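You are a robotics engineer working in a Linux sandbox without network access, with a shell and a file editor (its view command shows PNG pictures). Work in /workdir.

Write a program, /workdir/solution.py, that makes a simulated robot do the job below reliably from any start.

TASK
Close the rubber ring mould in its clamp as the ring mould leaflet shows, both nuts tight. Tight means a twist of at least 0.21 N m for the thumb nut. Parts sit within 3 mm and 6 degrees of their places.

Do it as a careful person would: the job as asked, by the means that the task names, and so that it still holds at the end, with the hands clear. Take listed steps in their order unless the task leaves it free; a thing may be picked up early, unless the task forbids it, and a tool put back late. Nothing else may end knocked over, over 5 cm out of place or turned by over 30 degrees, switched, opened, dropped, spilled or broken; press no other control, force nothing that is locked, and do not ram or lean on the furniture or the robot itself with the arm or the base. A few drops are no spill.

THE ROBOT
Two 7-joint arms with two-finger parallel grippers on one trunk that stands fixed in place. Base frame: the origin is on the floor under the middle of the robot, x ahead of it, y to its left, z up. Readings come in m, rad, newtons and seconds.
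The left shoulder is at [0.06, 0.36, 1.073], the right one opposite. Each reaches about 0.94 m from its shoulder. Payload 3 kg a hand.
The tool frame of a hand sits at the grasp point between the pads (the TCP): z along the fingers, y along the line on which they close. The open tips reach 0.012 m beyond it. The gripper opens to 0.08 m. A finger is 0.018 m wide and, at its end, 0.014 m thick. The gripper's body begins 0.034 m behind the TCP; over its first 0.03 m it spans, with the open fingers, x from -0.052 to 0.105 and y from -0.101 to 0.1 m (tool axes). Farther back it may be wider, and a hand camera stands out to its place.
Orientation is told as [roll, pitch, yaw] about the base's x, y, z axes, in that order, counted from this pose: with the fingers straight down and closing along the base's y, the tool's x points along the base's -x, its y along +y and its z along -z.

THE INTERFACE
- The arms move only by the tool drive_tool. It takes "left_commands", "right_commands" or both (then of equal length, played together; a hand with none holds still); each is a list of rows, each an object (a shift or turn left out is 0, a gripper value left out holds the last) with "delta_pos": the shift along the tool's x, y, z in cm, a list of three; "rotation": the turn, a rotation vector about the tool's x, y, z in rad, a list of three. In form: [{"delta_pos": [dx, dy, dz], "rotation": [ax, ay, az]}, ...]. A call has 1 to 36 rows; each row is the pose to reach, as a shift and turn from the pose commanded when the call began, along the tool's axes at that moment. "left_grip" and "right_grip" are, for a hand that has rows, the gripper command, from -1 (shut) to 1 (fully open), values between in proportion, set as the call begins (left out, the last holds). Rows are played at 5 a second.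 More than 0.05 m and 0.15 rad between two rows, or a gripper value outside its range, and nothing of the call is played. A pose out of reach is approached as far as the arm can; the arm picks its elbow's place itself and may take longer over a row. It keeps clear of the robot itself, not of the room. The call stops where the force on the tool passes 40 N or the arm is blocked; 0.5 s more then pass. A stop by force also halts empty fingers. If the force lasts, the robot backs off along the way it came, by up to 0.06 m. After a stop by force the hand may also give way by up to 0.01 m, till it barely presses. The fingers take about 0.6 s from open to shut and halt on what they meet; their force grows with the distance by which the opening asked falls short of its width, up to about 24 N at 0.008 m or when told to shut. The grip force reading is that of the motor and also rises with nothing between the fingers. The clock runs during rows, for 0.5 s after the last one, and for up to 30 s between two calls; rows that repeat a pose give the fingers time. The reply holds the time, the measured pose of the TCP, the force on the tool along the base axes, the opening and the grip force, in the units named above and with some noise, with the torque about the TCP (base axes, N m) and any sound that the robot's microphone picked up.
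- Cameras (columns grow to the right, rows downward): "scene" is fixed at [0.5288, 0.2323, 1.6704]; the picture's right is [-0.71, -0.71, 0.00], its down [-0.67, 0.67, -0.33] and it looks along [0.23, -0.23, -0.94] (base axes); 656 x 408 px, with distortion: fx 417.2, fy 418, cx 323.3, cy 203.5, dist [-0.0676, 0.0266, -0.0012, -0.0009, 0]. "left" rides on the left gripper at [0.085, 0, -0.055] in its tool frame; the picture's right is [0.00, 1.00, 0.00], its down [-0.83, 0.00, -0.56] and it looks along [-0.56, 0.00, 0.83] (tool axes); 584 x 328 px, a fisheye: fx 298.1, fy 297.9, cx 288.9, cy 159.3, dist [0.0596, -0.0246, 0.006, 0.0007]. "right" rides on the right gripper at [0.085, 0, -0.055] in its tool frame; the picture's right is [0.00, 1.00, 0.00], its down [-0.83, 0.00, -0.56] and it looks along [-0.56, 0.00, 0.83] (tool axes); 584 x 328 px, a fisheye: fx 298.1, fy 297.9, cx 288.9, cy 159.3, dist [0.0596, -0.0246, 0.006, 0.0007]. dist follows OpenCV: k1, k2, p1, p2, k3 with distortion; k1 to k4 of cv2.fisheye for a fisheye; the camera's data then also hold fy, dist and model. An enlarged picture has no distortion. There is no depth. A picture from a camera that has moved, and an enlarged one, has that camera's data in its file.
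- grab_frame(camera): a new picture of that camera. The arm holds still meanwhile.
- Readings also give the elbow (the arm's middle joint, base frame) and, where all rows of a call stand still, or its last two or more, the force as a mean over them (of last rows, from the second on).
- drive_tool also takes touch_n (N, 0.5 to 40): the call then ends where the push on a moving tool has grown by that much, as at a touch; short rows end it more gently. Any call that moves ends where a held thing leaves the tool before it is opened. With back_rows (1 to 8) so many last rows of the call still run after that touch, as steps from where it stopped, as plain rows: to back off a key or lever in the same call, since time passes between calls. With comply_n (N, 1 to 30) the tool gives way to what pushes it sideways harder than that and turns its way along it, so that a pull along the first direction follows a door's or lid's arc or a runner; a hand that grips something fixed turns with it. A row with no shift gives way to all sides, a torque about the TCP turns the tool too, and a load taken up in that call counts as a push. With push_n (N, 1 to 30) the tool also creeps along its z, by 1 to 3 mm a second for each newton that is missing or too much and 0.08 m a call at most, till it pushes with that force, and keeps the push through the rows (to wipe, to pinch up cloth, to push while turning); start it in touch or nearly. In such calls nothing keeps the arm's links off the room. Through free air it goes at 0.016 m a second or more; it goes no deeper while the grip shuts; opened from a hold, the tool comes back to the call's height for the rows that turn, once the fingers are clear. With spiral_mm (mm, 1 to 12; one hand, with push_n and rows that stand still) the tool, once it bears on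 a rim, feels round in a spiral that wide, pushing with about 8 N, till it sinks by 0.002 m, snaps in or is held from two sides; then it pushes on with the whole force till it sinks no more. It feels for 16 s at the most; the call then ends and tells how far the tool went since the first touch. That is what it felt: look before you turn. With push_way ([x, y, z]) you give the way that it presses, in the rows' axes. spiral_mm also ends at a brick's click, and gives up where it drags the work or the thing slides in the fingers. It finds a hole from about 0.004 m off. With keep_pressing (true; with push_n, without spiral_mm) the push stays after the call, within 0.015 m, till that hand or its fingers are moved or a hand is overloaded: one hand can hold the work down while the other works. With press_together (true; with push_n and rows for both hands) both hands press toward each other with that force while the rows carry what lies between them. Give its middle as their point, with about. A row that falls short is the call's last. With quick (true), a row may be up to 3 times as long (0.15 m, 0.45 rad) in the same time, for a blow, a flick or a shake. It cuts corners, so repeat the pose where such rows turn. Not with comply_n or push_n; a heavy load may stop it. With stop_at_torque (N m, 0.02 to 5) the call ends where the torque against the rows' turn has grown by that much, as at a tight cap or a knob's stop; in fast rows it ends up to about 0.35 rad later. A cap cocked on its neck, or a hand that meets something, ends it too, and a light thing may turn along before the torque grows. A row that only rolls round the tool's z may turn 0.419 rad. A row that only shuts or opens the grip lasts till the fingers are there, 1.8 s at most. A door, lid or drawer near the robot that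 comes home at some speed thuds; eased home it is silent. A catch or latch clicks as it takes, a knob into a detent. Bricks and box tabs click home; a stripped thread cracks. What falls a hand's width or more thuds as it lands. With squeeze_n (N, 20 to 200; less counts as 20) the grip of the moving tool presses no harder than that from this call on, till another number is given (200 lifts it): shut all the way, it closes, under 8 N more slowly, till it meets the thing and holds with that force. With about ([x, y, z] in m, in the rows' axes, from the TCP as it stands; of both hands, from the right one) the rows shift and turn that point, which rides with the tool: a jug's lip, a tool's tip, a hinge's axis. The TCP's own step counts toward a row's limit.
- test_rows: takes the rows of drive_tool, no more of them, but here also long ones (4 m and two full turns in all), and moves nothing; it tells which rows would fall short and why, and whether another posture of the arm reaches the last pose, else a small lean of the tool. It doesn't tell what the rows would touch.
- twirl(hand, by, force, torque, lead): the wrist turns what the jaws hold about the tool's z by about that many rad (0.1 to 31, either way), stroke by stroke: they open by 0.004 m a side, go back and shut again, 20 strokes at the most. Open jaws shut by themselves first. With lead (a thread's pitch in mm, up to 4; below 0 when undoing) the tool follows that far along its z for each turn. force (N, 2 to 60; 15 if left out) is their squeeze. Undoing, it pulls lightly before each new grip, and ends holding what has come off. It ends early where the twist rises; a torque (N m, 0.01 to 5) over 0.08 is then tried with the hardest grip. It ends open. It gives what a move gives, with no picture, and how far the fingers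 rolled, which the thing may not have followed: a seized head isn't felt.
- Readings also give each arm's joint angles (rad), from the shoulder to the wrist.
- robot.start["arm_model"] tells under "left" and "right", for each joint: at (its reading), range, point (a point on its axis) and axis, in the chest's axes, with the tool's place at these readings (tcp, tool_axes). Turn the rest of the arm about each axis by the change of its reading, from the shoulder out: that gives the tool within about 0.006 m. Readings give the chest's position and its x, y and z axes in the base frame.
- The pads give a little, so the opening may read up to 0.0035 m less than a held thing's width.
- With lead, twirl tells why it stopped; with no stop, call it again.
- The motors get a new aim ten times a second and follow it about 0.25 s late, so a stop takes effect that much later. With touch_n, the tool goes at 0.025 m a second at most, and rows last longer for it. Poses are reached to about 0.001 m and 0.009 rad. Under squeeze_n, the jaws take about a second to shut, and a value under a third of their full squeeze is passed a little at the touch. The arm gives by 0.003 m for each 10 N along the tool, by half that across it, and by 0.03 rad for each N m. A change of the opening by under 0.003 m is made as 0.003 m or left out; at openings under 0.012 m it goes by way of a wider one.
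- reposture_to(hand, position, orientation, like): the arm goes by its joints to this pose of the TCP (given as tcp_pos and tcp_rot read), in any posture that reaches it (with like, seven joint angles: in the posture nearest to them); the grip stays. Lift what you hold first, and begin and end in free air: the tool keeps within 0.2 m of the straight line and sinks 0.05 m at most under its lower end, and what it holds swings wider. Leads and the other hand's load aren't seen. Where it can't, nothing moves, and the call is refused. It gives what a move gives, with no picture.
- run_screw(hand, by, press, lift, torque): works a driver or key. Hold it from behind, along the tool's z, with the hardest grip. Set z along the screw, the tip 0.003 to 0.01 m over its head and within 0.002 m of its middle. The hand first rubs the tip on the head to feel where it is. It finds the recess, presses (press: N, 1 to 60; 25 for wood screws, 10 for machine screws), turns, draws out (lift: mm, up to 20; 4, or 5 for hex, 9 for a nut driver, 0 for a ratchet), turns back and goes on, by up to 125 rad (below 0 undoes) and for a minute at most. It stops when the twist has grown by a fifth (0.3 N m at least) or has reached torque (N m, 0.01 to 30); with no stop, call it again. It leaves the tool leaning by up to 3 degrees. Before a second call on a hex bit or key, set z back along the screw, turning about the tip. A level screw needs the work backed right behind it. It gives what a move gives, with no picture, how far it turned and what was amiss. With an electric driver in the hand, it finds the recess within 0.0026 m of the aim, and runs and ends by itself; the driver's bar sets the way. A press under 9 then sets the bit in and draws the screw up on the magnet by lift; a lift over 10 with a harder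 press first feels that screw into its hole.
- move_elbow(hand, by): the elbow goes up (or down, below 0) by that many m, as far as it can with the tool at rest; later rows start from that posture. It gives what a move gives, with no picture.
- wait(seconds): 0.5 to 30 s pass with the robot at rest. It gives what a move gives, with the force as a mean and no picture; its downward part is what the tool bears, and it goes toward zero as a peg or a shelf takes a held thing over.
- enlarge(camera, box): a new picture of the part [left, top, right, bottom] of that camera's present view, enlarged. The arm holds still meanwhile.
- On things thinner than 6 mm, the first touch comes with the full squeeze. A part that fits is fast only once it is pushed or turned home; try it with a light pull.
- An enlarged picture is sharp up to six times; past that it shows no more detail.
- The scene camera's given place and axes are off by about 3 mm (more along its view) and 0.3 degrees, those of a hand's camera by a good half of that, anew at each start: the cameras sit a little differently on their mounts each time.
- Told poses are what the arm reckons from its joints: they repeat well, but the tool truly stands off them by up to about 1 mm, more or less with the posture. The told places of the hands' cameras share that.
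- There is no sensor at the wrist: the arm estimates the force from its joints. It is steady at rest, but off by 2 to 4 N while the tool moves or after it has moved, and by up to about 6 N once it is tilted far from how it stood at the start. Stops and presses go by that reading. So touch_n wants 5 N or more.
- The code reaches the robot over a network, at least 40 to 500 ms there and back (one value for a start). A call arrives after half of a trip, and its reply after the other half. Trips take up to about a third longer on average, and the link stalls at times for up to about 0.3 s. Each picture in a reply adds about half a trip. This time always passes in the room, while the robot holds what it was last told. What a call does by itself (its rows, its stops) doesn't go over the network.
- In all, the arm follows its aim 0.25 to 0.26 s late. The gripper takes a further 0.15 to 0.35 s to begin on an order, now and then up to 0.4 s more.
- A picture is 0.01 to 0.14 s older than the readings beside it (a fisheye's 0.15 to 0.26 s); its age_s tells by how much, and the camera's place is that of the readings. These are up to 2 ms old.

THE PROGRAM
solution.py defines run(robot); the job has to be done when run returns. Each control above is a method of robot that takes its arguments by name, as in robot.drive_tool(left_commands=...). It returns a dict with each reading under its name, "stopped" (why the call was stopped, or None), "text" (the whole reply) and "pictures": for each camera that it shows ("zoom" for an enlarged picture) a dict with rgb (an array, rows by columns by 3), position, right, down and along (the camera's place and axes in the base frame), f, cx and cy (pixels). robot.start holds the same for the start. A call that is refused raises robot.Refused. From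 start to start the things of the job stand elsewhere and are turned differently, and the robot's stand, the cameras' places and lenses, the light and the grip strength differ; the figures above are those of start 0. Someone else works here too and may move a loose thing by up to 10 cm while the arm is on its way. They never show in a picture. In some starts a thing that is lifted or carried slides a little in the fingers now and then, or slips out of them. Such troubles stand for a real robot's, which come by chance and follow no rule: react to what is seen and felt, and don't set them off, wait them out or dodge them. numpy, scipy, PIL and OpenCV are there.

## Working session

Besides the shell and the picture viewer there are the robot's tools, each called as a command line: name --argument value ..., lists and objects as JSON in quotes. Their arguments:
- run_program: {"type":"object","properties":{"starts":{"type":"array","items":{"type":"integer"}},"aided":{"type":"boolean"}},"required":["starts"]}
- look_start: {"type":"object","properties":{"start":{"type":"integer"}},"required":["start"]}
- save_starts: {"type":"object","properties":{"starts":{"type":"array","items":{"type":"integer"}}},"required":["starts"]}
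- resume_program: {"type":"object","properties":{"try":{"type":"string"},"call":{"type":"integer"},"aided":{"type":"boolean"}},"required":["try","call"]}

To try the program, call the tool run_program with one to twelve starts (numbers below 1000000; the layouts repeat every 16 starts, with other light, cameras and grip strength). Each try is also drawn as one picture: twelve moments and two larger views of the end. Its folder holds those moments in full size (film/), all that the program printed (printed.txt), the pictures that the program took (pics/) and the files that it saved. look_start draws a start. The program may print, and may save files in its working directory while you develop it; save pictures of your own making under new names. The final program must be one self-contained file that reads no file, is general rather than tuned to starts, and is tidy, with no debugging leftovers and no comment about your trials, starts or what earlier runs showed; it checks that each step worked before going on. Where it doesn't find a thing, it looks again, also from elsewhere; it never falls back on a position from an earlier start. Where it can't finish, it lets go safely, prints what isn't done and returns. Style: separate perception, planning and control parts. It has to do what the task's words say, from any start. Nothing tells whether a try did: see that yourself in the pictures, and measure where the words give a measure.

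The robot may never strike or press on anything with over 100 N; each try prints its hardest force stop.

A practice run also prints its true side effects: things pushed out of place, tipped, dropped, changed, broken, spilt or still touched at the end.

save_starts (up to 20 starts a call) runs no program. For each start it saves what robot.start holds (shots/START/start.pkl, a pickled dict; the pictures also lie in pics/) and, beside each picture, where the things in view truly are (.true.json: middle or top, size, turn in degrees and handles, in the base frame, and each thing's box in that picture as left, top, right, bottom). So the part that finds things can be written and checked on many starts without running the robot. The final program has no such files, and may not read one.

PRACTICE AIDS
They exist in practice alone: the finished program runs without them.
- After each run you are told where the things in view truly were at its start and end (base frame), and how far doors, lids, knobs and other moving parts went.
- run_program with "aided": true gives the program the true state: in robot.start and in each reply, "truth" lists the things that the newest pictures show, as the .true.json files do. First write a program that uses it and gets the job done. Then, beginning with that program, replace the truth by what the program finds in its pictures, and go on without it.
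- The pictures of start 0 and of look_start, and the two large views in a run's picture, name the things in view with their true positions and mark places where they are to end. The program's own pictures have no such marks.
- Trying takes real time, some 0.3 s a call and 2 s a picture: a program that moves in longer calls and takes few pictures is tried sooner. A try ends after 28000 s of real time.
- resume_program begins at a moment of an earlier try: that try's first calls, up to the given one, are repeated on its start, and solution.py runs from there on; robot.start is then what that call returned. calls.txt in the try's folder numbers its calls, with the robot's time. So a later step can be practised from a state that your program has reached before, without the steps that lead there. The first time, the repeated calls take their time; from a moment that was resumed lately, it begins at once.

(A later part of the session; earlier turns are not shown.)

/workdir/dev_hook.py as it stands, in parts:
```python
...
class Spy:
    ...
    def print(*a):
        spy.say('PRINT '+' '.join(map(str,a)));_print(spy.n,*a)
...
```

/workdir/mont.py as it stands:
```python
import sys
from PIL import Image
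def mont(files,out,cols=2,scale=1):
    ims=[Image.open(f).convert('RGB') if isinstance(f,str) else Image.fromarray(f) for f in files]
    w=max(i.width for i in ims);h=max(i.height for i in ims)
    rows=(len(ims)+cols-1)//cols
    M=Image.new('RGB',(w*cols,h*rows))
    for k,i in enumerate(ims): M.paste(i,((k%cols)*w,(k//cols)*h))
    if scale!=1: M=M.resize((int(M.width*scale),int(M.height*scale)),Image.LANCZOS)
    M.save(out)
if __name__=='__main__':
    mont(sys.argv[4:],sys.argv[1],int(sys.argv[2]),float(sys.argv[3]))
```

View /workdir/runs/041_start95/film.png

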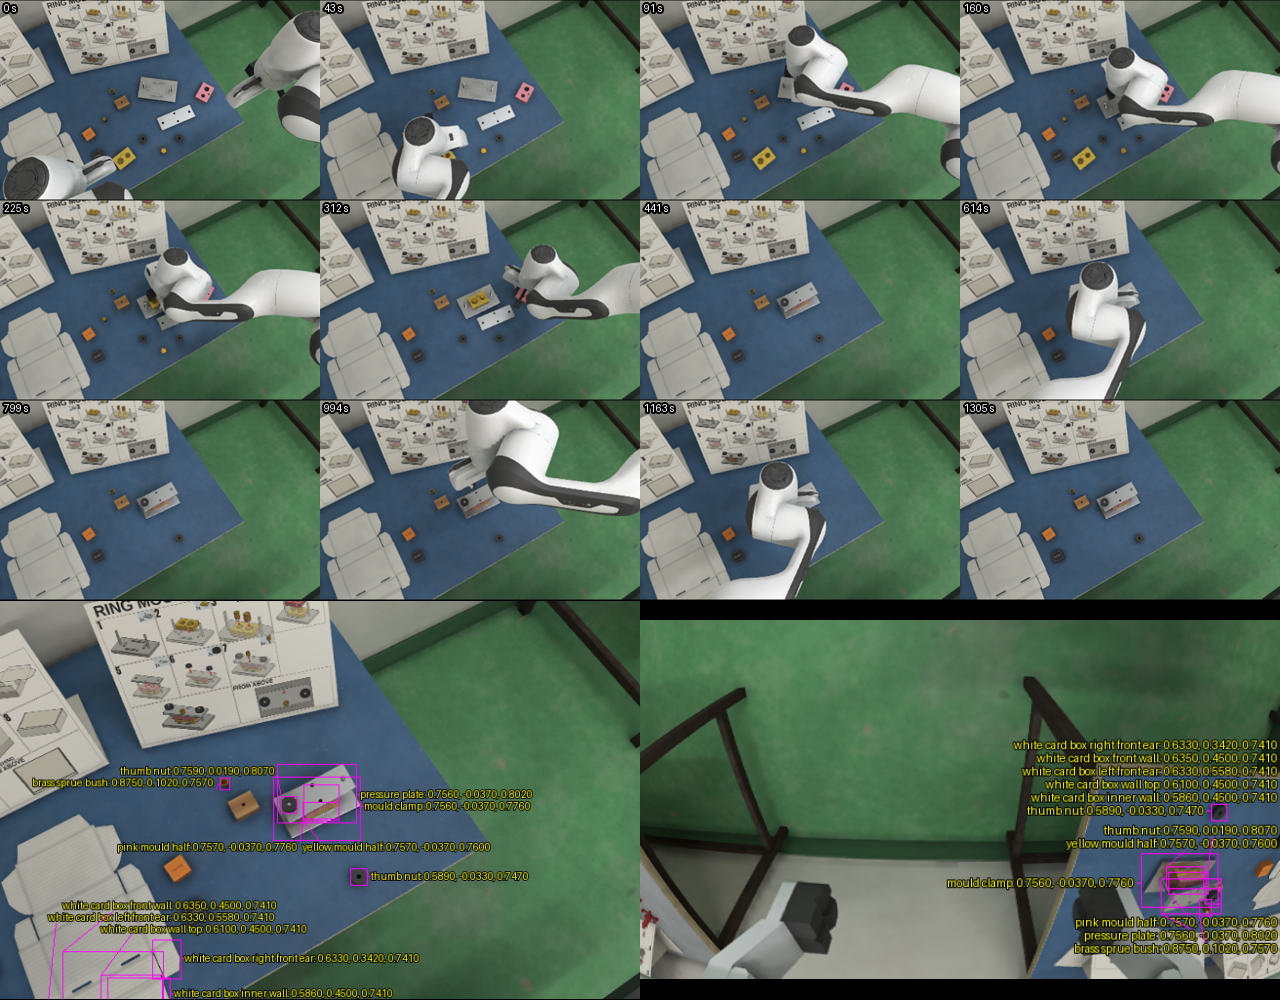

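```bash
cd /workdir && cat fv.py; python fv.py 041_start95:204r 041_start95:208r 041_start95:212r 041_start95:238r; ls runs/041_start95 runs/041_start95/film; grep -n "44 N\|force stop\|passed" runs/041_start95/log.txt | head -3 | cut -c1-300
```

```text
import sys,pickle,cv2,numpy as np,glob
from mont import mont
def pic(e,raw=False):
    im=cv2.imdecode(e['jpg'],1).copy()
    if not raw:
        for p in e['px']: cv2.circle(im,(int(p[0]*8),int(p[1]*8)),8,(255,0,0),-1,cv2.LINE_AA,3)
    cv2.putText(im,f"{e['n']} {e['name']} {e['s']:.2f}",(5,18),0,.6,(255,255,255),2);return im
if __name__=='__main__':
    L=[]
    for a in sys.argv[1:]:
        run,ns=a.split(':');F=pickle.load(open(glob.glob(f'runs/{run}*/fits.pkl')[0] if '_' not in run else f'runs/{run}/fits.pkl','rb'))
        for n in ns.split(','):
            raw=n.endswith('r');n=n.rstrip('r');n,k=(n.split('.')+['0'])[:2]
            L.append(pic([e for e in F if e['n']==int(n)][int(k)],raw))
    mont(L,'v/a.png',min(3,len(L)),1 if len(L)<7 else .8)
runs/041_start95:
calls.txt
film
film.png
fits.pkl
log.txt
pics
printed.txt
solution.py
states.z

runs/041_start95/film:
00_0s.png
01_43s.png
02_91s.png
03_160s.png
04_225s.png
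05_312s.png
06_441s.png
07_614s.png
08_799s.png
09_994s.png
10_1163s.png
11_1305s.png
205:155   315   drive_tool r n=1 {'right_grip': -1.0} p=[ 694.4 -215.6  755.1] F=[-2.5 -2.3  0. ] Mz=0.01 w=47.6/42 j3=0.09 j7=1.36 ez=1.24 | stopped in row 1 (right hand): the force on the tool passed its limit at 44 N (the readings are from after the stop); the commanded pose is now the measured o
```

View /workdir/v/a.png

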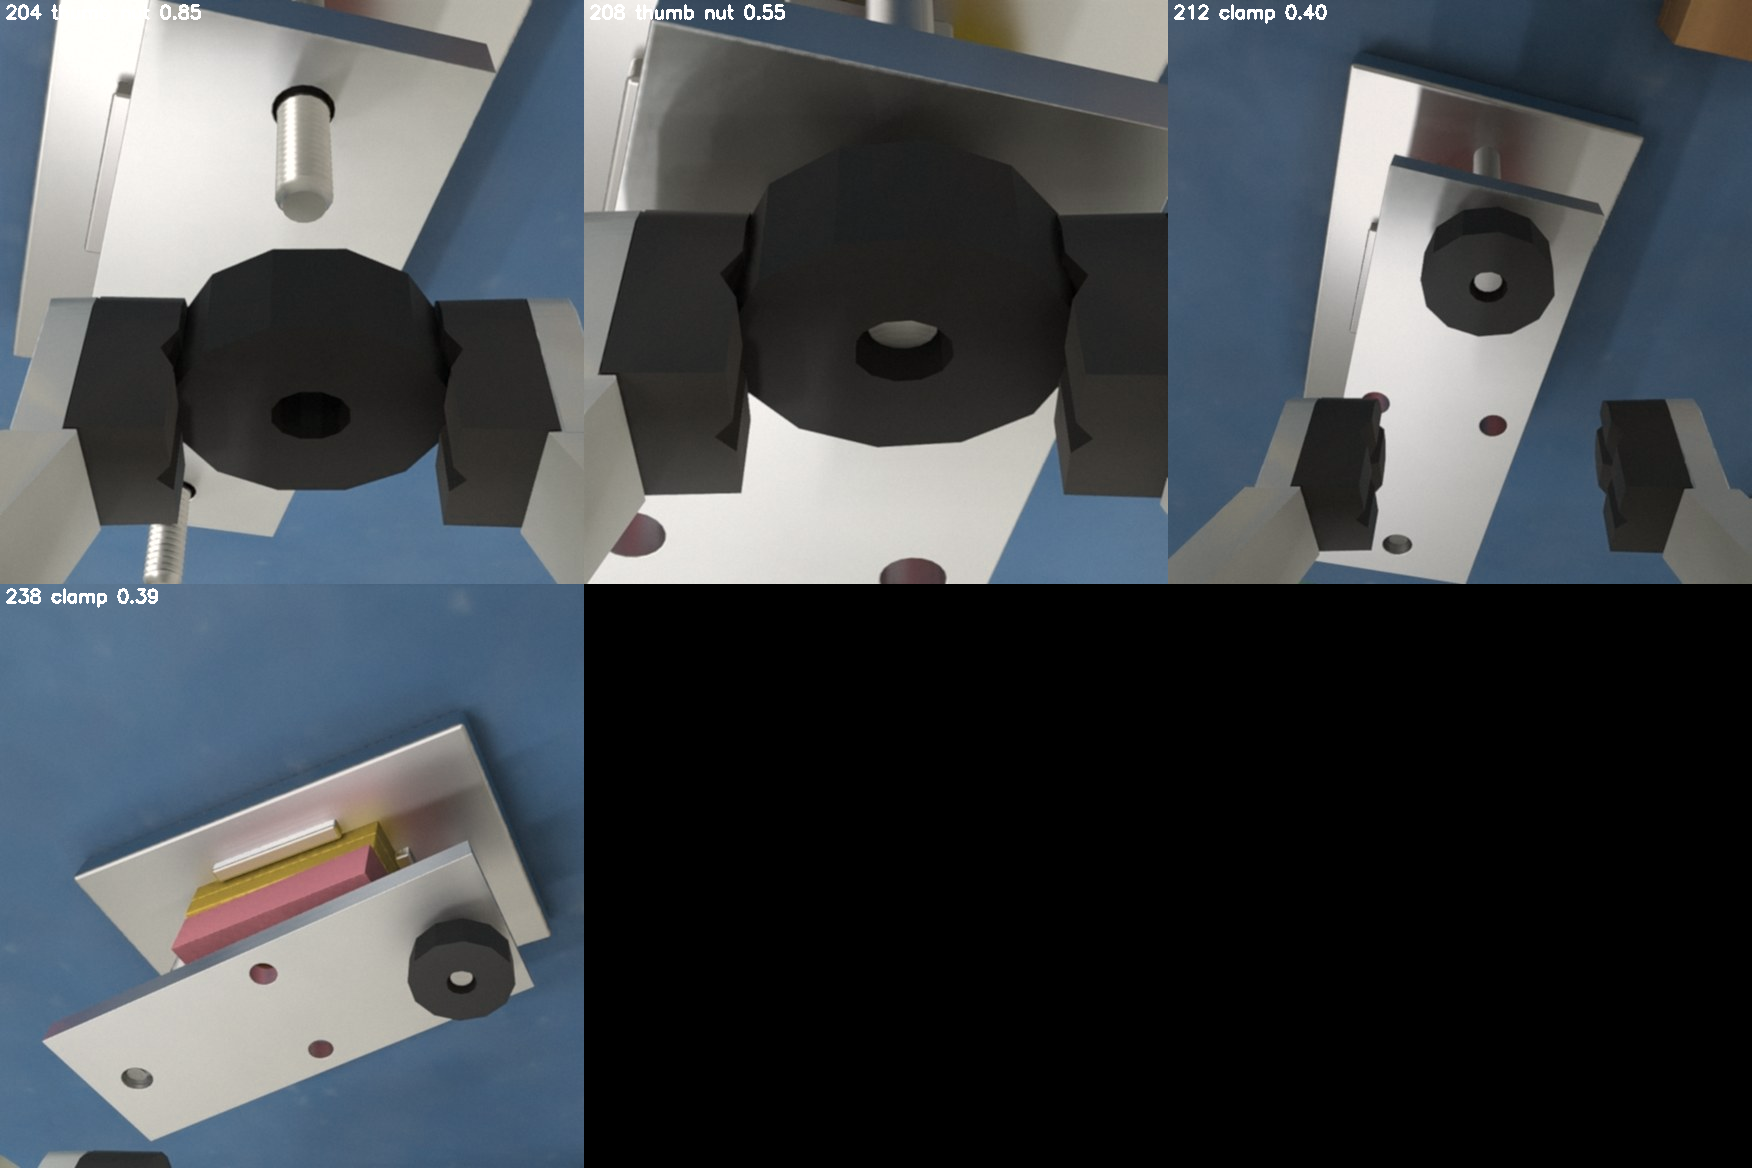

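```bash
cd /workdir && cat > solution.py <<'E'
def show(tag,r):
    print(tag,r.get('time'),[(t['name'],t['centre'],t.get('tilt')) for t in r.get('truth',[]) if any(k in t['name'] for k in('plate','nut','clamp','pink'))],r.get('left_contact_force'),r.get('sound'))
def run(robot):
    print(robot.start['text'][:900])
    show('a',robot.grab_frame(camera='left'))
    r=robot.drive_tool(left_commands=[{}]*5,push_n=12.0);print(r['text'][:300])
    show('b',robot.grab_frame(camera='left'))
E
sed -n 204,212p runs/041_start95/calls.txt | cut -c1-400; cat src/47_plan.py
```

```text
204 400.3 s enlarge
205 401.7 s drive_tool
206 404.1 s drive_tool
207 405.7 s drive_tool
208 405.8 s enlarge
209 408.2 s drive_tool
210 410.4 s drive_tool
211 411.6 s drive_tool
212 411.7 s enlarge
FINGER_GAP = 4 * MM
HOVER = 45 * MM
TIP_HEIGHTS = {CLAMP: 13.5 * MM, YELLOW: 6 * MM, PINK: 2.5 * MM, PLATE: 2 * MM, STOUT: 10 * MM, SLIM: 10 * MM,
               NUT: 4 * MM, BUSH: 21 * MM}
GRIP_OFFSETS = {CLAMP: (9 * MM,), YELLOW: (0.0, 6 * MM, -6 * MM), PINK: (0.0, 6 * MM, -6 * MM), PLATE: (0.0, 6 * MM, -6 * MM)}
TILTS = (0.0, -0.2, 0.2, -0.35, 0.35, -0.5, -0.65)
TIPPING_TILTS = ((-0.87, 0.51), (0.51, -0.87))
RIGHT_ANGLE_TILTS = ((0.51, 0.51 - np.pi / 2),)
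STEADY_TILTS = tuple(zip(TILTS, TILTS))
DRAG_HEIGHTS = (2 * MM, BASE_TOP + 2 * MM, RIB_TOP + 2 * MM)


@lru_cache
def hand_skin(opening):
    """Points on the hand in the tool's frame; all but the fingers are drawn a little too large."""
    fingers = [solid.skin(5 * MM) for solid in hand_solids(opening) if all(solid is not part for part in HAND_BODY)]
    return np.concatenate(fingers + [solid.grown(3 * MM).skin(9 * MM) for solid in HAND_BODY + [HAND_CAMERA]])


class Terrain:
    """The height of all that stands on the table, widened by a tight, a fair and a wide margin."""

    def __init__(self, scene, without=()):
        heights = np.zeros(Grid.SHAPE, np.float32)
        skins = [transform(pose, solid.skin(1.0)) for solids, pose in scene.bodies(without) for solid in solids]
        for skin in sorted(skins, key=lambda points: points[:, 2].max()):
            Grid.paint(heights, skin, float(skin[:, 2].max() - scene.table))
        self.heights, self.table = np.maximum(heights, scene.clutter), scene.table
        self.room = Grid.depth_inside((self.heights == 0) & scene.bare)
        sunk = np.where(self.heights > 0, self.heights, np.float32(-3 * MM))
        self.levels = [cv2.dilate(sunk, cv2.getStructuringElement(cv2.MORPH_ELLIPSE, (size, size))) for size in (3, 7, 13)]

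    def clearances(self, points):
        cells = Grid.cells(points)
        return np.array([(points[:, 2] - level[cells]).min() for level in self.levels]) - self.table

    def engulfs(self, points):
        return bool((points[..., 2] < self.table + self.heights[Grid.cells(points)]).any())

    def room_around(self, shape, pose):
        """How wide a strip of bare table would lie around the part at this pose."""
        return float(self.room[Grid.cells(transform(pose, shape.footprint))].min())


def pose_cost(reach, terrain, tool, skin):
    """Low for an upright pose well within reach and clear of everything, infinite for one that cannot be taken."""
    slack, roll_slack, lean = reach.slack(tool), reach.roll_slack(tool), np.pi - lean_of(tool)
    if slack < 0 or roll_slack < 0 or (lean > 0.7 and reach.bend(tool) < 0.45):
        return np.inf
    touching = terrain.clearances(transform(tool, skin)) < 0.5 * MM
    if touching[0]:
        return np.inf
    strain = 10 * max(0.0, 0.05 - slack) + 200 * max(0.0, 0.012 - slack) + 0.5 * max(0.0, 1 - roll_slack)
    return 1.5 * touching[1] + 0.5 * touching[2] + strain + lean


def route(reach, terrain, start, roll, goal, skin, step):
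    """Poses that rise as far as needed, cross over all things, and come down on the goal."""
    for level in np.arange(min(start[2, 3], goal[2, 3]), terrain.table + 0.36, 10 * MM):
        first, last = (raised(pose, max(0.0, level - pose[2, 3])) for pose in (start, goal))
        if all(terrain.clearances(transform(pose, skin))[2] > 10 * MM for pose in [first] + reach.path(first, roll, last, 12 * MM, 0.1)):
            corners = [start, first, last, goal]
            return [pose for a, b in zip(corners, corners[1:]) if not np.allclose(a, b) for pose in reach.path(a, roll, b, step)]
    return reach.path(start, roll, goal, step)


def sweep(start, end):
    """Flat poses, in small steps, along which a thing slides from start to end."""
    shift, turn = end[:3, 3] - start[:3, 3], wrapped(yaw_of(end) - yaw_of(start))
    count = int(max(np.linalg.norm(shift) / (4 * MM), abs(turn) / 0.05)) + 1
    return [shifted(start, share * shift) @ flat_pose(yaw=share * turn) for share in np.linspace(0, 1, count + 1)[1:]]


@dataclass
class Place:
    """Where a part is to go: a pose on a host, or on the table. It may first catch as high as entry above it.

    It may be let go as high as loose_fit, to settle by its weight, or as high as push_fit, to be pressed in from above.
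    """

    offset: np.ndarray
    host: Thing = None
    entry: float = 0.0
    loose_fit: float = 0.0
    push_fit: float = 0.0

    @property
    def pose(self):
        return self.offset if self.host is None else self.host.pose @ self.offset


@dataclass
class Move:
    """One pick and place, or a slide along the table; grip is the tool's pose in the part's frame."""

    side: str
    thing: Thing
    grip: np.ndarray
    place: Place
    cost: float
    slides: bool = False

    @property
    def shape(self):
        return as_gripped(self.thing.shape, self.grip)

    @property
    def tools(self):
        return [self.thing.pose @ self.grip, self.place.pose @ self.grip]


@dataclass
class Drag:
    """The fingertips are set down behind a thing, at the tool pose start, and draw it along the table by shift."""

    side: str
    thing: Thing
    start: np.ndarray
    opening: float
    shift: np.ndarray
    cost: float

    @property
    def tools(self):
        return [self.start]


@dataclass
class Turn:
    """A part's turn in the job as foreseen: its place, what will stand around then, and the move that does it."""

    thing: Thing
    place: Place
    terrain: Terrain
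    move: Move


def assembly_steps(scene):
    """The parts and their places, in the leaflet's order."""
    sunk = HALF_HEIGHT - BORE_DEPTH
    return [(scene.yellow, Place(flat_pose(z=BASE_TOP), scene.clamp, RIB_TOP - BASE_TOP)),
            (scene.stout, Place(flat_pose(*STOUT_BORE, sunk), scene.yellow, BORE_DEPTH)),
            (scene.slim, Place(flat_pose(*SLIM_BORE, sunk), scene.yellow, BORE_DEPTH)),
            (scene.pink, Place(flat_pose(z=HALF_HEIGHT), scene.yellow, STOUT.height - BORE_DEPTH)),
            (scene.plate, Place(flat_pose(z=PLATE_TOP - PLATE_HEIGHT), scene.clamp, STUD_TOP - PLATE_TOP + PLATE_HEIGHT, loose_fit=5 * MM)),
            *[(nut, Place(flat_pose(*stud, THREAD_START), scene.clamp, STUD_TOP - THREAD_START)) for nut, stud in zip(scene.nuts, STUDS)],
            (scene.bush, Place(flat_pose(*SPRUE, HALF_HEIGHT + PLATE_HEIGHT - STEM_LENGTH), scene.pink, STEM_LENGTH, push_fit=9 * MM))]


def tool_height(tips, tilt):
    """How high the TCP is when the lowest corner of the tilted fingers is at the height tips."""
    return tips + FINGER_TIP * np.cos(tilt) + 9.5 * MM * abs(np.sin(tilt))


def grip_pose(shape, yaw, tilt=0.0, offset=0.0):
    return flat_pose(yaw=yaw) @ make_pose((-offset, 0, tool_height(TIP_HEIGHTS[shape], tilt)), tool_axes(0.0, tilt))


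def pressing_pose(axes, point):
    """The tool pose with these axes at which the lowest part of the shut fingertips lies on the point."""
    lowest = np.array([9 * MM * np.clip(-10 * axes[2, 0], -1, 1), 0.0, FINGER_TIP])
    return make_pose(point - axes @ lowest, axes)


def as_gripped(shape, grip):
    """The shape with the width that it has between the fingers: a toppled part may be taken by its ends."""
    span = np.ptp(corners_of((shape.solids, inverse(grip)))[:, 1])
    return replace(shape, width=span, soft=False) if span > shape.width + 2 * MM and shape is not CLAMP else shape


def opening_for(shape):
    return min(shape.width + 2 * FINGER_GAP, FULL_OPENING)


def grip_yaws(shape):
    if shape.is_round:
        return ALL_YAWS
    return ALL_YAWS[1::2] if shape is NUT else (0.0, np.pi)


def righting_tilts(thing):
    """The tool's tilts before and after it tips a toppled part; onto a narrow foot it has to be a full quarter turn."""
    onto_narrow_foot = thing.shape is BUSH if thing.lies else thing.shape.soft
    return RIGHT_ANGLE_TILTS if onto_narrow_foot else TIPPING_TILTS


def holds_on(thing, tipping):
    """Where the fingers may take a part however it lies: (cost, heading, point of its underside).

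    To be tipped it is taken near the end that is to come up; only to be carried, also farther in or by both its ends.
    """
    shape, axis = thing.shape, thing.pose[:3, 2]
    middle, lying = thing.middle, thing.lies
    upward, depth = (unit(UP - axis[2] * axis), shape.width / 2) if lying else (np.sign(axis[2]) * axis, shape.height / 2)
    if not lying and shape.period < np.pi:
        turns, insets = grip_yaws(shape), (4.5 * MM,)
    elif tipping:
        turns, insets = (0.0,) if lying and not shape.reversible else (0.0, np.pi), (4.5 * MM,)
    else:
        turns, insets = np.arange(4) * np.pi / 2, (shape.width / 2, 12 * MM, 4.5 * MM)
    for turn, inset in itertools.product(turns, insets):
        heading = thing.heading + turn
        ahead = unit(np.cross(rotation(UP * heading)[:, 1], upward))
        outward = ((corners_of((shape.solids, thing.pose)) - middle) @ ahead).max() - inset
        yield 60 * abs(inset - insets[0]), heading, middle + outward * ahead - depth * upward


def dragging_tools(skin):
    """Ways to set the fingers down behind a part that is to go against the x of its skin's frame: (cost, tool, opening).

    They stand apart, side by side, or, less steadily, shut and turned any way.
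    """
    rear = skin[skin[:, 0] > skin[:, 0].max() - 5 * MM]
    spread = round(float(np.clip(np.ptp(skin[:, 1]) - 21 * MM, 0.0, 0.06)), 3)
    stances = [(0.0, yaw, spread, 0.0) for yaw in (0.0, np.pi)]
    stances += [(1.5 + 2 * abs(np.sin(2 * yaw)) + 200 * abs(aside), yaw, 0.0, aside)
                for yaw in ALL_YAWS[::2] for aside in {0.0, spread / 4, -spread / 4}]
    for (awkward, yaw, opening, aside), tilt, tips in itertools.product(stances, (*TILTS, 0.5), DRAG_HEIGHTS):
        axes = tool_axes(yaw, tilt)
        tool = make_pose((0, aside, tool_height(tips, tilt)) - FINGER_TIP * axes[:, 2] * (1, 1, 0), axes)
        hand = transform(tool, hand_skin(opening))
        front = hand[hand[:, 2] < rear[:, 2].max() + 2 * MM, 0].min(initial=0.0)
        if front > -25 * MM and tips + 4 * MM < rear[np.abs(rear[:, 1] - aside) < opening / 2 + 7 * MM, 2].max(initial=0.0):
            yield awkward + 2 * abs(tilt) + 20 * tips, flat_pose(rear[:, 0].max() + FINGER_GAP - front) @ tool, opening


def cheapest(moves, among=None):
    """The cheapest of the first so many moves that are possible, or None."""
    possible = (move for move in moves if np.isfinite(move.cost))
    return min(itertools.islice(possible, among), key=lambda move: move.cost, default=None)


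class Planner:
    """Chooses hands, grips, free spots and viewpoints."""

    def __init__(self, scene, reaches):
        self.scene, self.reaches = scene, reaches
        self.failures = []

    def note_failure(self, side, tools):
        """Remember tool poses at which something went wrong, so that other ways are preferred."""
        self.failures += [(side, tool) for tool in tools]

    def cost(self, side, terrain, tool, opening):
        failed = sum(other == side and is_near(tool, pose, 5 * MM, 0.15) for other, pose in self.failures)
        return pose_cost(self.reaches[side], terrain, tool, hand_skin(opening)) + 0.6 * failed

    def grip_costs(self, side, terrain, shape, pose, yaws, tilt, offset):
        costs = {yaw: self.cost(side, terrain, pose @ grip_pose(shape, yaw, tilt, offset), opening_for(shape)) for yaw in yaws}
        return {yaw: cost for yaw, cost in costs.items() if np.isfinite(cost)}

    def move_to(self, thing, place, terrain):
        """The best single pick and place that takes the thing there, or None."""
        shape = thing.shape
        any_turn = shape.period < np.pi
        tilts = TILTS[:1] if shape is NUT and place.host else TILTS
        best = None
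        for tilt, offset, side in itertools.product(tilts, GRIP_OFFSETS.get(shape, (0.0,)), self.reaches):
            base = (6 if any_turn else 12) * abs(tilt) + 50 * abs(offset)
            if best and base >= best.cost:
                continue
            picks = self.grip_costs(side, terrain, shape, thing.pose, grip_yaws(shape), tilt, offset)
            puts = picks and self.grip_costs(side, terrain, shape, place.pose, ALL_YAWS if any_turn else (0.0, np.pi), tilt, offset)
            for (pick_yaw, pick_cost), (put_yaw, put_cost) in itertools.product(picks.items(), puts.items()):
                if any_turn or abs(wrapped(put_yaw - pick_yaw, shape.period)) < 0.01:
                    turn = abs(wrapped(yaw_of(place.pose) + put_yaw - yaw_of(thing.pose) - pick_yaw))
                    cost = base + pick_cost + put_cost + 0.1 * turn
                    if best is None or cost < best.cost:
                        turned = replace(place, offset=place.offset @ flat_pose(yaw=put_yaw - pick_yaw))
                        best = Move(side, thing, grip_pose(shape, pick_yaw, tilt, offset), turned, cost)
        return best

    def foresee(self):
        """Play the rest of the job through; returns each remaining part's turn."""
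        turns = []
        with self.scene.supposing():
            for thing, place in assembly_steps(self.scene):
                if thing not in self.scene.mounted:
                    terrain = Terrain(self.scene, [thing])
                    fixed = replace(place, host=Thing(place.host.shape, place.host.pose))
                    turns.append(Turn(thing, fixed, terrain, self.move_to(thing, place, terrain) if thing.stands else None))
                    thing.pose = place.pose
                    self.scene.mounted.append(thing)
        return turns

    def onward_cost(self, turn, pose):
        """How hard it is to go on with the part from this pose: to its place or, if it has toppled, a quarter turn up."""
        thing = Thing(turn.thing.shape, pose)
        if thing.stands:
            thing.pose = flat_pose(*pose[:2, 3], self.scene.table, yaw_of(pose))
            return move.cost if (move := self.move_to(thing, turn.place, turn.terrain)) else np.inf
        return grips[0][0] if (grips := self.free_grips(thing, turn.terrain, righting_tilts(thing))) else np.inf

    def pick_cost(self, thing, terrain):
        """How hard it is to pick the part up at all."""
        if thing.stands:
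            return move.cost if (move := self.move_to(thing, Place(thing.pose), terrain)) else np.inf
        return grips[0][0] if (grips := self.free_grips(thing, terrain, STEADY_TILTS)) else np.inf

    def free_spots(self, thing, terrain, turns, wanted):
        """Wanted poses on bare table, the nearest and roomiest first and no two alike, with their costs."""
        spots = []
        for shift in itertools.product(np.arange(-0.3, 0.301, 0.015), repeat=2):
            position = np.append(thing.position[:2] + shift, self.scene.table)
            if terrain.room[Grid.cells(position)] > thing.shape.width / 2 + 12 * MM:
                for turn in turns:
                    pose = flat_pose(*position, yaw_of(thing.pose) + turn)
                    room = terrain.room_around(thing.shape, pose)
                    if room > 12 * MM:
                        spots.append((15 * np.hypot(*shift) + 0.5 * abs(turn) + 50 * max(0.0, 0.03 - room), turn, pose))
        given = []
        for cost, turn, pose in sorted(spots, key=lambda spot: spot[0]):
            if all(turn != other or np.linalg.norm(pose[:3, 3] - near) > 0.025 for other, near in given) and wanted(pose):
                given.append((turn, pose[:3, 3]))
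                yield cost, pose

    def best_spot_move(self, thing, turns, wanted, cost_after):
        """The best of the first few moves of the thing to a free spot that let the job go on, or None."""
        terrain = Terrain(self.scene, self.scene.carried_with(thing))
        moves = []
        if self.move_to(thing, Place(thing.pose), terrain):
            for cost, pose in itertools.islice(self.free_spots(thing, terrain, turns, wanted), 300):
                move = self.move_to(thing, Place(pose), terrain)
                if move and np.isfinite(total := cost + move.cost + cost_after(move)):
                    moves.append(replace(move, cost=total))
                if len(moves) == 14:
                    break
        return cheapest(moves)

    def upright_slacks(self, position):
        tool = make_pose(position + UP * 16 * MM, FINGERS_DOWN)
        return np.array([reach.slack(tool) for reach in self.reaches.values()])

    def move_aside(self, turn, wanted=lambda position: True):
        """A move to a free spot from which the part can go straight to its place in its turn, or None."""
        def suits(pose):
            return wanted(pose[:3, 3]) and (self.upright_slacks(pose[:3, 3])[able] > 0.02).any()

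        able = self.upright_slacks(turn.place.pose[:3, 3]) > 0
        turns = (0.0,) if turn.thing.shape.period < np.pi else np.arange(-3, 5) * np.pi / 4
        return self.best_spot_move(turn.thing, turns, suits, lambda move: self.onward_cost(turn, move.place.pose))

    def drag_ends(self, turn, terrain, solid_ground, flat, way):
        """Shifts along the way that leave the part, lying flat, where it can be gripped, each with the cost of going on."""
        shape = turn.thing.shape
        core = transform(turn.thing.pose, shape.padded(-3.5 * MM)[0].skin(4 * MM))
        shoved = False
        for shift in np.outer(np.arange(10, 200, 10) * MM, way):
            if solid_ground.engulfs(core + 1.1 * shift):
                return
            shoved |= terrain.engulfs(core + shift)
            if (room := terrain.room_around(shape, end := shifted(flat, shift))) > 6 * MM:
                onward = min(self.onward_cost(turn, end), 4 + self.pick_cost(Thing(shape, end), terrain))
                yield onward + 20 * np.linalg.norm(shift) + 50 * max(0.0, 0.02 - room) + 8 * shoved, shift

    def drags_by(self, thing, terrain, frame, onward, shift):
        """Drags of the thing by a shift against the frame's x, the handiest first."""
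        skin = transform(inverse(frame) @ thing.pose, np.concatenate([solid.skin(4 * MM) for solid in thing.shape.solids]))
        stages = np.linspace(0, 1.1, int(np.linalg.norm(shift) / (8 * MM)) + 2)[:, None] * shift
        for (awkward, tool, opening), side in itertools.product(sorted(dragging_tools(skin), key=lambda way: way[0]), self.reaches):
            costs = list(itertools.takewhile(np.isfinite, (self.cost(side, terrain, shifted(frame @ tool, stage), opening) for stage in stages)))
            if len(costs) == len(stages):
                yield Drag(side, thing, frame @ tool, opening, shift, onward + awkward + max(costs))

    def drag_clear(self, turn):
        """A drag that brings a part out to where it can be gripped, and off whatever it leans on; or None.

        Small parts may be shoved along if there is no other way.
        """
        thing, drags = turn.thing, []
        small = [part for part in self.scene.loose if part.shape.width <= NUT.width]
        terrain, solid_ground = Terrain(self.scene, [thing]), Terrain(self.scene, [thing, *small])
        flat = flat_pose(*thing.middle[:2], self.scene.table, thing.heading)
        for frame in (flat @ flat_pose(yaw=yaw) for yaw in ALL_YAWS[::3 if thing in small else 6]):
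            ends = [end for end in self.drag_ends(turn, terrain, solid_ground, flat, -frame[:3, 0]) if np.isfinite(end[0])]
            for onward, shift in ends[:1] + sorted(ends[1:], key=lambda end: end[0])[:1]:
                drags += itertools.islice(self.drags_by(thing, terrain, frame, onward, shift), 20)
        return cheapest(drags)

    def free_grips(self, thing, terrain, tilts):
        """Grips on a part however it lies, with the first of two tilts; the best first: (cost, side, grip, later tilt)."""
        top, grips = corners_of((thing.shape.solids, thing.pose))[:, 2].max(), []
        for (awkward, heading, spot), (tilt, later), turn in itertools.product(holds_on(thing, tilts is not STEADY_TILTS), tilts, (0.0, np.pi)):
            height = max(max(spot[2], self.scene.table) + tool_height(2 * MM, tilt), top - 20 * MM)
            tool = make_pose((*spot[:2], height), tool_axes(heading + turn, tilt))
            gripped = as_gripped(thing.shape, grip := inverse(thing.pose) @ tool)
            if (tilt == later or (tilt > later) == (turn > 0)) and gripped.width < FULL_OPENING - FINGER_GAP:
                grips += [(awkward + self.cost(side, terrain, tool, opening_for(gripped)), side, grip, later) for side in self.reaches]
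        return sorted((grip for grip in grips if np.isfinite(grip[0])), key=lambda grip: grip[0])

    def free_moves(self, thing, terrain, tilts):
        """Moves of a part, however it lies, to roomy spots, with the tool going from the first of two tilts to the second."""
        grips = self.free_grips(thing, terrain, tilts)[:3]
        spots = self.free_spots(thing, terrain, (0.0,), lambda pose: terrain.room_around(thing.shape, pose) > 25 * MM
                                and self.upright_slacks(pose[:3, 3]).max() > 0.05) if grips else ()
        for (spot_cost, spot), (grip_cost, side, grip, tilt) in itertools.product(itertools.islice(spots, 40), grips):
            opening, load = opening_for(as_gripped(thing.shape, grip)), corners_of((thing.shape.solids, inverse(grip)))
            crowding = 25 * max(0.0, 0.17 - np.linalg.norm(spot[:2, 3] - self.scene.clamp.position[:2]))
            for yaw in ALL_YAWS:
                tool = make_pose(spot[:3, 3], tool_axes(yaw, tilt))
                tool = raised(tool, max(self.scene.table - transform(tool, load)[:, 2].min(), tool_height(1.5 * MM, tilt)))
                if terrain.room[Grid.cells(transform(tool, load))].min() > 10 * MM:
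                    cost = 0.3 * spot_cost + grip_cost + crowding + self.cost(side, terrain, tool, opening)
                    yield Move(side, thing, grip, Place(tool @ inverse(grip)), cost)

    def carry_clear(self, turn):
        """A move by any grip that brings a part out to where the job can go on with it, or None."""
        moves = (replace(move, cost=move.cost + self.onward_cost(turn, move.place.pose))
                 for move in self.free_moves(turn.thing, turn.terrain, STEADY_TILTS) if np.isfinite(move.cost))
        return cheapest(moves, among=60)

    def neighbour_aside(self, thing, turns):
        """A move that takes the nearest loose part away from the thing, or None."""
        near = [turn for turn in turns if turn.thing.stands and thing.gap_to(turn.thing.position) < 0.05]
        moves = (self.move_aside(turn, lambda position: thing.gap_to(position) > 0.1)
                 for turn in sorted(near, key=lambda turn: thing.gap_to(turn.thing.position)))
        return next(filter(None, moves), None)

    def rescues(self, turn, later_turns):
        """Ways, the best first, to go on with a part that has toppled or is hemmed in; None for each that is not open."""
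        thing = turn.thing
        if thing.shape is not PLATE:
            yield None if thing.stands else cheapest(self.free_moves(thing, turn.terrain, righting_tilts(thing)))
            yield self.carry_clear(turn)
        yield self.neighbour_aside(thing, later_turns)
        yield self.drag_clear(turn)
        yield self.clamp_out_of_way(thing)

    def stands_in_another(self, thing):
        return any(other.pose is not None and other.shape.width > thing.shape.width and other.gap_to(thing.position) < 0
                   for other in self.scene.loose)

    def studs_workable(self, pose, margin):
        """Whether an upright tool reaches both studs and can turn right round on them."""
        sweep = np.concatenate([transform(grip_pose(NUT, yaw), hand_skin(0.04))[::3] for yaw in ALL_YAWS])
        seats = [transform(pose, (*stud, PLATE_TOP)) for stud in STUDS]
        return (all(self.upright_slacks(seat).max() > margin for seat in seats)
                and all((sweep[:, 2] + PLATE_TOP - self.scene.clutter[Grid.cells(sweep + seat)]).min() > 3 * margin for seat in seats))

    def nut_grip(self, nut, favoured):
        """The hand and its upright pose for turning a nut on its stud."""
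        terrain, pose = Terrain(self.scene, [nut]), flat_pose(*nut.position, yaw_of(nut.pose))
        inward = heading_of(self.scene.clamp.position - nut.position) - yaw_of(pose)
        options = [(cost + 0.3 * (side != favoured) + 0.2 * abs(wrapped(yaw - inward)), side, yaw) for side in self.reaches
                   for yaw, cost in self.grip_costs(side, terrain, NUT, pose, grip_yaws(NUT), 0.0, 0.0).items()]
        if not options:
            raise Trouble("a nut is out of reach")
        _, side, yaw = min(options)
        return side, pose @ grip_pose(NUT, yaw)

    def job_cost(self, clamp_move):
        with self.scene.supposing():
            self.scene.move_stack(clamp_move.place.pose)
            return sum(min(turn.move.cost, 8.0) if turn.move else 8.0 for turn in self.foresee())

    def best_clamp_move(self, cost_after):
        """The clamp is heavy for the fingers: it is slid if there is a free way, with little turning, and only otherwise lifted."""
        clamp, terrain = self.scene.clamp, Terrain(self.scene, self.scene.stack)

        def has_free_way(end):
            return all(terrain.room_around(CLAMP, pose) > 3 * MM for pose in sweep(clamp.pose, end)[2:])

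        def sliding_cost(move):
            tools = (pose @ move.grip for pose in sweep(clamp.pose, move.place.pose))
            free = has_free_way(move.place.pose) and all(np.isfinite(self.cost(move.side, terrain, tool, CLAMP.width)) for tool in tools)
            return cost_after(move) + 8 * abs(wrapped(yaw_of(move.place.pose) - yaw_of(clamp.pose))) if free else np.inf

        for margin in (16 * MM, 10 * MM):
            slides = [self.best_spot_move(clamp, {turn, -turn}, lambda pose: self.studs_workable(pose, margin) and has_free_way(pose), sliding_cost)
                      for turn in (0.0, 0.45, 0.9, 1.35)]
            if any(slides):
                return replace(min(filter(None, slides), key=lambda move: move.cost), slides=True)
        return self.best_spot_move(clamp, np.arange(-3, 4) * 0.45, lambda pose: self.studs_workable(pose, 13 * MM), cost_after)

    def clamp_out_of_way(self, thing):
        """A move of the clamp that lets a hand get at a part beside it, or None."""
        def cost_after(move):
            with self.scene.supposing():
                self.scene.move_stack(move.place.pose)
                return 2 * self.pick_cost(thing, Terrain(self.scene, [thing]))

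        now, without = (self.pick_cost(thing, Terrain(self.scene, [thing, *absent])) for absent in ((), self.scene.stack))
        hemmed_in = np.isinf(now) and np.isfinite(without) and self.scene.clamp.gap_to(thing.position) > 0
        return self.best_clamp_move(cost_after) if hemmed_in else None

    def clamp_move(self):
        """A move of the clamp to where its nuts can be turned; None if it stands so already."""
        if self.studs_workable(self.scene.clamp.pose, 7 * MM):
            return None
        move = self.best_clamp_move(self.job_cost)
        if move is None and not self.studs_workable(self.scene.clamp.pose, 0.0):
            raise Trouble("there is no spot at which the clamp's nuts can be turned")
        return move

    def next_move(self):
        """What to do next: make room for a part that could not be taken in its turn, or else mount the next one."""
        turns = self.foresee()
        for turn in turns:
            if turn.thing.stands and (turn.move is None or self.stands_in_another(turn.thing)):
                move = self.move_aside(turn) or (self.drag_clear(turn) if turn.thing.shape is PLATE else None)
                if move:
                    return move
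        thing = turns[0].thing
        if thing.pose is None:
            raise Trouble(f"the {thing.name} was not found")
        move = turns[0].move or next(filter(None, self.rescues(turns[0], turns[1:])), None)
        if move is None:
            raise Trouble(f"the {thing.name} cannot be brought to its place")
        return move

    def bare_spot(self):
        """A hand, and its pose with the fingertips on bare table near the clamp."""
        terrain = Terrain(self.scene)
        spots = [Grid.place(cell) for cell in 10 * np.argwhere(terrain.room[::10, ::10] > 30 * MM)]
        spots = sorted(spots, key=lambda spot: np.linalg.norm(spot - self.scene.clamp.position[:2]))[:150]
        tools = [flat_pose(*spot, self.scene.table + FINGER_TIP) @ make_pose(axes=FINGERS_DOWN) for spot in spots]
        options = [(self.cost(side, terrain, tool, 0.02) + 0.005 * rank, side, rank) for rank, tool in enumerate(tools) for side in self.reaches]
        cost, side, rank = min(options, default=(np.inf, None, None))
        if not np.isfinite(cost):
            raise Trouble("no bare spot of the table is within reach")
        return side, tools[rank]
```

resume_program --try "041_start95" --call 206 --aided true

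```text
start 95: the program ran to its end; ended at 406 s after 3 calls; force stops 1, the hardest at 44 N; side effects: mould nut is still touched; picture: runs/042_start95/film.png
truly, at the start (base frame, m): mould clamp middle [0.801, -0.061, 0.776], turned 52.0 degrees; yellow mould half middle [0.626, 0.18, 0.748], turned 99.0 degrees; pink mould half middle [0.695, -0.216, 0.748], turned -60.0 degrees; pressure plate middle [0.666, -0.065, 0.744], turned -96.0 degrees; slim brass core middle [0.793, 0.178, 0.751], turned 157.0 degrees; stout brass core middle [0.577, 0.042, 0.751], turned 163.0 degrees; brass sprue bush middle [0.875, 0.102, 0.757], turned 117.0 degrees; thumb nut middle [0.589, -0.033, 0.747], turned 140.0 degrees; thumb nut middle [0.654, 0.086, 0.747], turned 113.0 degrees; white card box right front ear middle [0.633, 0.342, 0.741], turned to -0.0 degrees (shut 90.0, open 0.0); black case middle [0.68, 0.26, 0.749], turned -94.0 degrees; white card box right side middle [0.718, 0.342, 0.741], turned to 0.0 degrees (shut 90.0, open 0.0); white card box inner wall middle [0.586, 0.45, 0.741], turned to 0.0 degrees (shut 90.0, open 0.0); white card box wall top middle [0.61, 0.45, 0.741], turned to -0.0 degrees (shut 90.0, open 0.0); white card box front wall middle [0.635, 0.45, 0.741], turned to -0.0 degrees (shut 90.0, open 0.0); orange case middle [0.77, 0.255, 0.749], turned -82.0 degrees
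truly, at the end (base frame, m): mould clamp middle [0.756, -0.037, 0.776], turned 87.0 degrees; yellow mould half middle [0.757, -0.037, 0.76], turned 87.0 degrees; pink mould half middle [0.757, -0.037, 0.776], turned 89.0 degrees; pressure plate middle [0.756, -0.037, 0.802], turned -93.0 degrees; brass sprue bush middle [0.875, 0.102, 0.757], turned 117.0 degrees; thumb nut middle [0.589, -0.033, 0.747], turned 140.0 degrees; thumb nut middle [0.759, 0.019, 0.807], turned 123.0 degrees; bush block middle [0.82, 0.09, 0.75], turned -90.0 degrees; orange case middle [0.77, 0.255, 0.749], turned -82.0 degrees; black case middle [0.68, 0.26, 0.749], turned -94.0 degrees; ring mould leaflet middle [1.074, -0.012, 0.873], turned -106.0 degrees; white card box right side middle [0.718, 0.342, 0.741], turned to 0.0 degrees (shut 90.0, open 0.0); white card box right back ear middle [0.801, 0.342, 0.741], turned to 0.0 degrees (shut 90.0, open 0.0); white card box right front ear middle [0.633, 0.342, 0.741], turned to -0.0 degrees (shut 90.0, open 0.0); white card box right lid wing middle [0.882, 0.352, 0.741], turned to 0.0 degrees (shut 90.0, open 0.0); white card box middle [0.718, 0.45, 0.741], turned -90.0 degrees
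truly, parts that move: white card box right front ear turns from 90 (shut) to 0 (open) degrees: -0 at the start, -0 to -0 on the way, -0 at the end; white card box right side turns from 90 (shut) to 0 (open) degrees: 0 at the start, 0 to 0 on the way, 0 at the end; white card box inner wall turns from 90 (shut) to 0 (open) degrees: 0 at the start, 0 to 0 on the way, 0 at the end; white card box wall top turns from 90 (shut) to 0 (open) degrees: -0 at the start, -0 to -0 on the way, -0 at the end; white card box front wall turns from 90 (shut) to 0 (open) degrees: -0 at the start, -0 to -0 on the way, -0 at the end; white card box left front ear turns from 90 (shut) to 0 (open) degrees: -0 at the start, -0 to -0 on the way, -0 at the end; white card box right back ear turns from 90 (shut) to 0 (open) degrees: 0 at the start, 0 to 0 on the way, 0 at the end; white card box right lid wing turns from 90 (shut) to 0 (open) degrees: 0 at the start, 0 to 0 on the way, 0 at the end
time: 404.1
left_tcp_pos: [0.7597, 0.0179, 0.8164]
left_tcp_rot: [-0.002, 0.004, -1.368]
left_contact_force: [0.4, -1.3, 1.0]
left_moment: [0.16, 0.06, 0.12]
left_gripper_width: 0.0272
left_grip_force: 42.2
left_joint angles: [0.291, 1.114, 0.288, 1.002, -0.298, 1.066, -0.798]
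left_elbow: [0.3579, 0.2459, 1.1418]
right_tcp_pos: [0.3794, -0.5001, 1.073]
right_tcp_rot: [0.002, 0.0, 0.0]
right_contact_force: [-0.7, -1.7, -1.1]
right_moment: [0.14, -0.04, 0.02]
right_gripper_width: 0.0798
right_grip_force: 0.1
right_joint angles: [-0.525, -0.634, 0.103, 2.662, 0.068, 1.114, -0.471]
right_elbow: [-0.04, -0.292, 1.376]
left joints allow a turn about the tool's z of: [2.967, -3.142]
chest position: [-0.0002, -0.0, 1.0729]
chest axes: [[1.0, 0.0, 0.0], [0.0, 1.0, 0.0], [0.0, 0.0, 1.0]]
stops so far: 1, the hardest at 44 N
stopped in row 8 (left hand): the force on the tool changed by as much as 
a None [('mould clamp', [0.756, -0.037, 0.776], 0), ('pink mould half', [0.757, -0.037, 0.776], 0), ('pressure plate', [0.756, -0.037, 0.803], 9), ('thumb nut', [0.589, -0.033, 0.747], 0), ('thumb nut', [0.759, 0.019, 0.807], 0)] None None
time: 405.8
left_tcp_pos: [0.7598, 0.0179, 0.8164]
left_tcp_rot: [0.004, 0.004, -1.369]
left_contact_force: [-6.5, 1.9, 13.1]
left_mean force: [-4.79, 1.17, 10.68]
left_moment: [0.26, 0.02, 0.1]
left_gripper_width: 0.0272
left_grip_force: 41.6
left_joint angles: [0.291, 1.114, 0.286, 1.004, -0.3, 1.
b None [('mould clamp', [0.756, -0.037, 0.776], 0), ('pink mould half', [0.757, -0.037, 0.776], 0), ('pressure plate', [0.756, -0.037, 0.802], 9), ('thumb nut', [0.589, -0.033, 0.747], 0), ('thumb nut', [0.759, 0.019, 0.807], 0)] None None
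```

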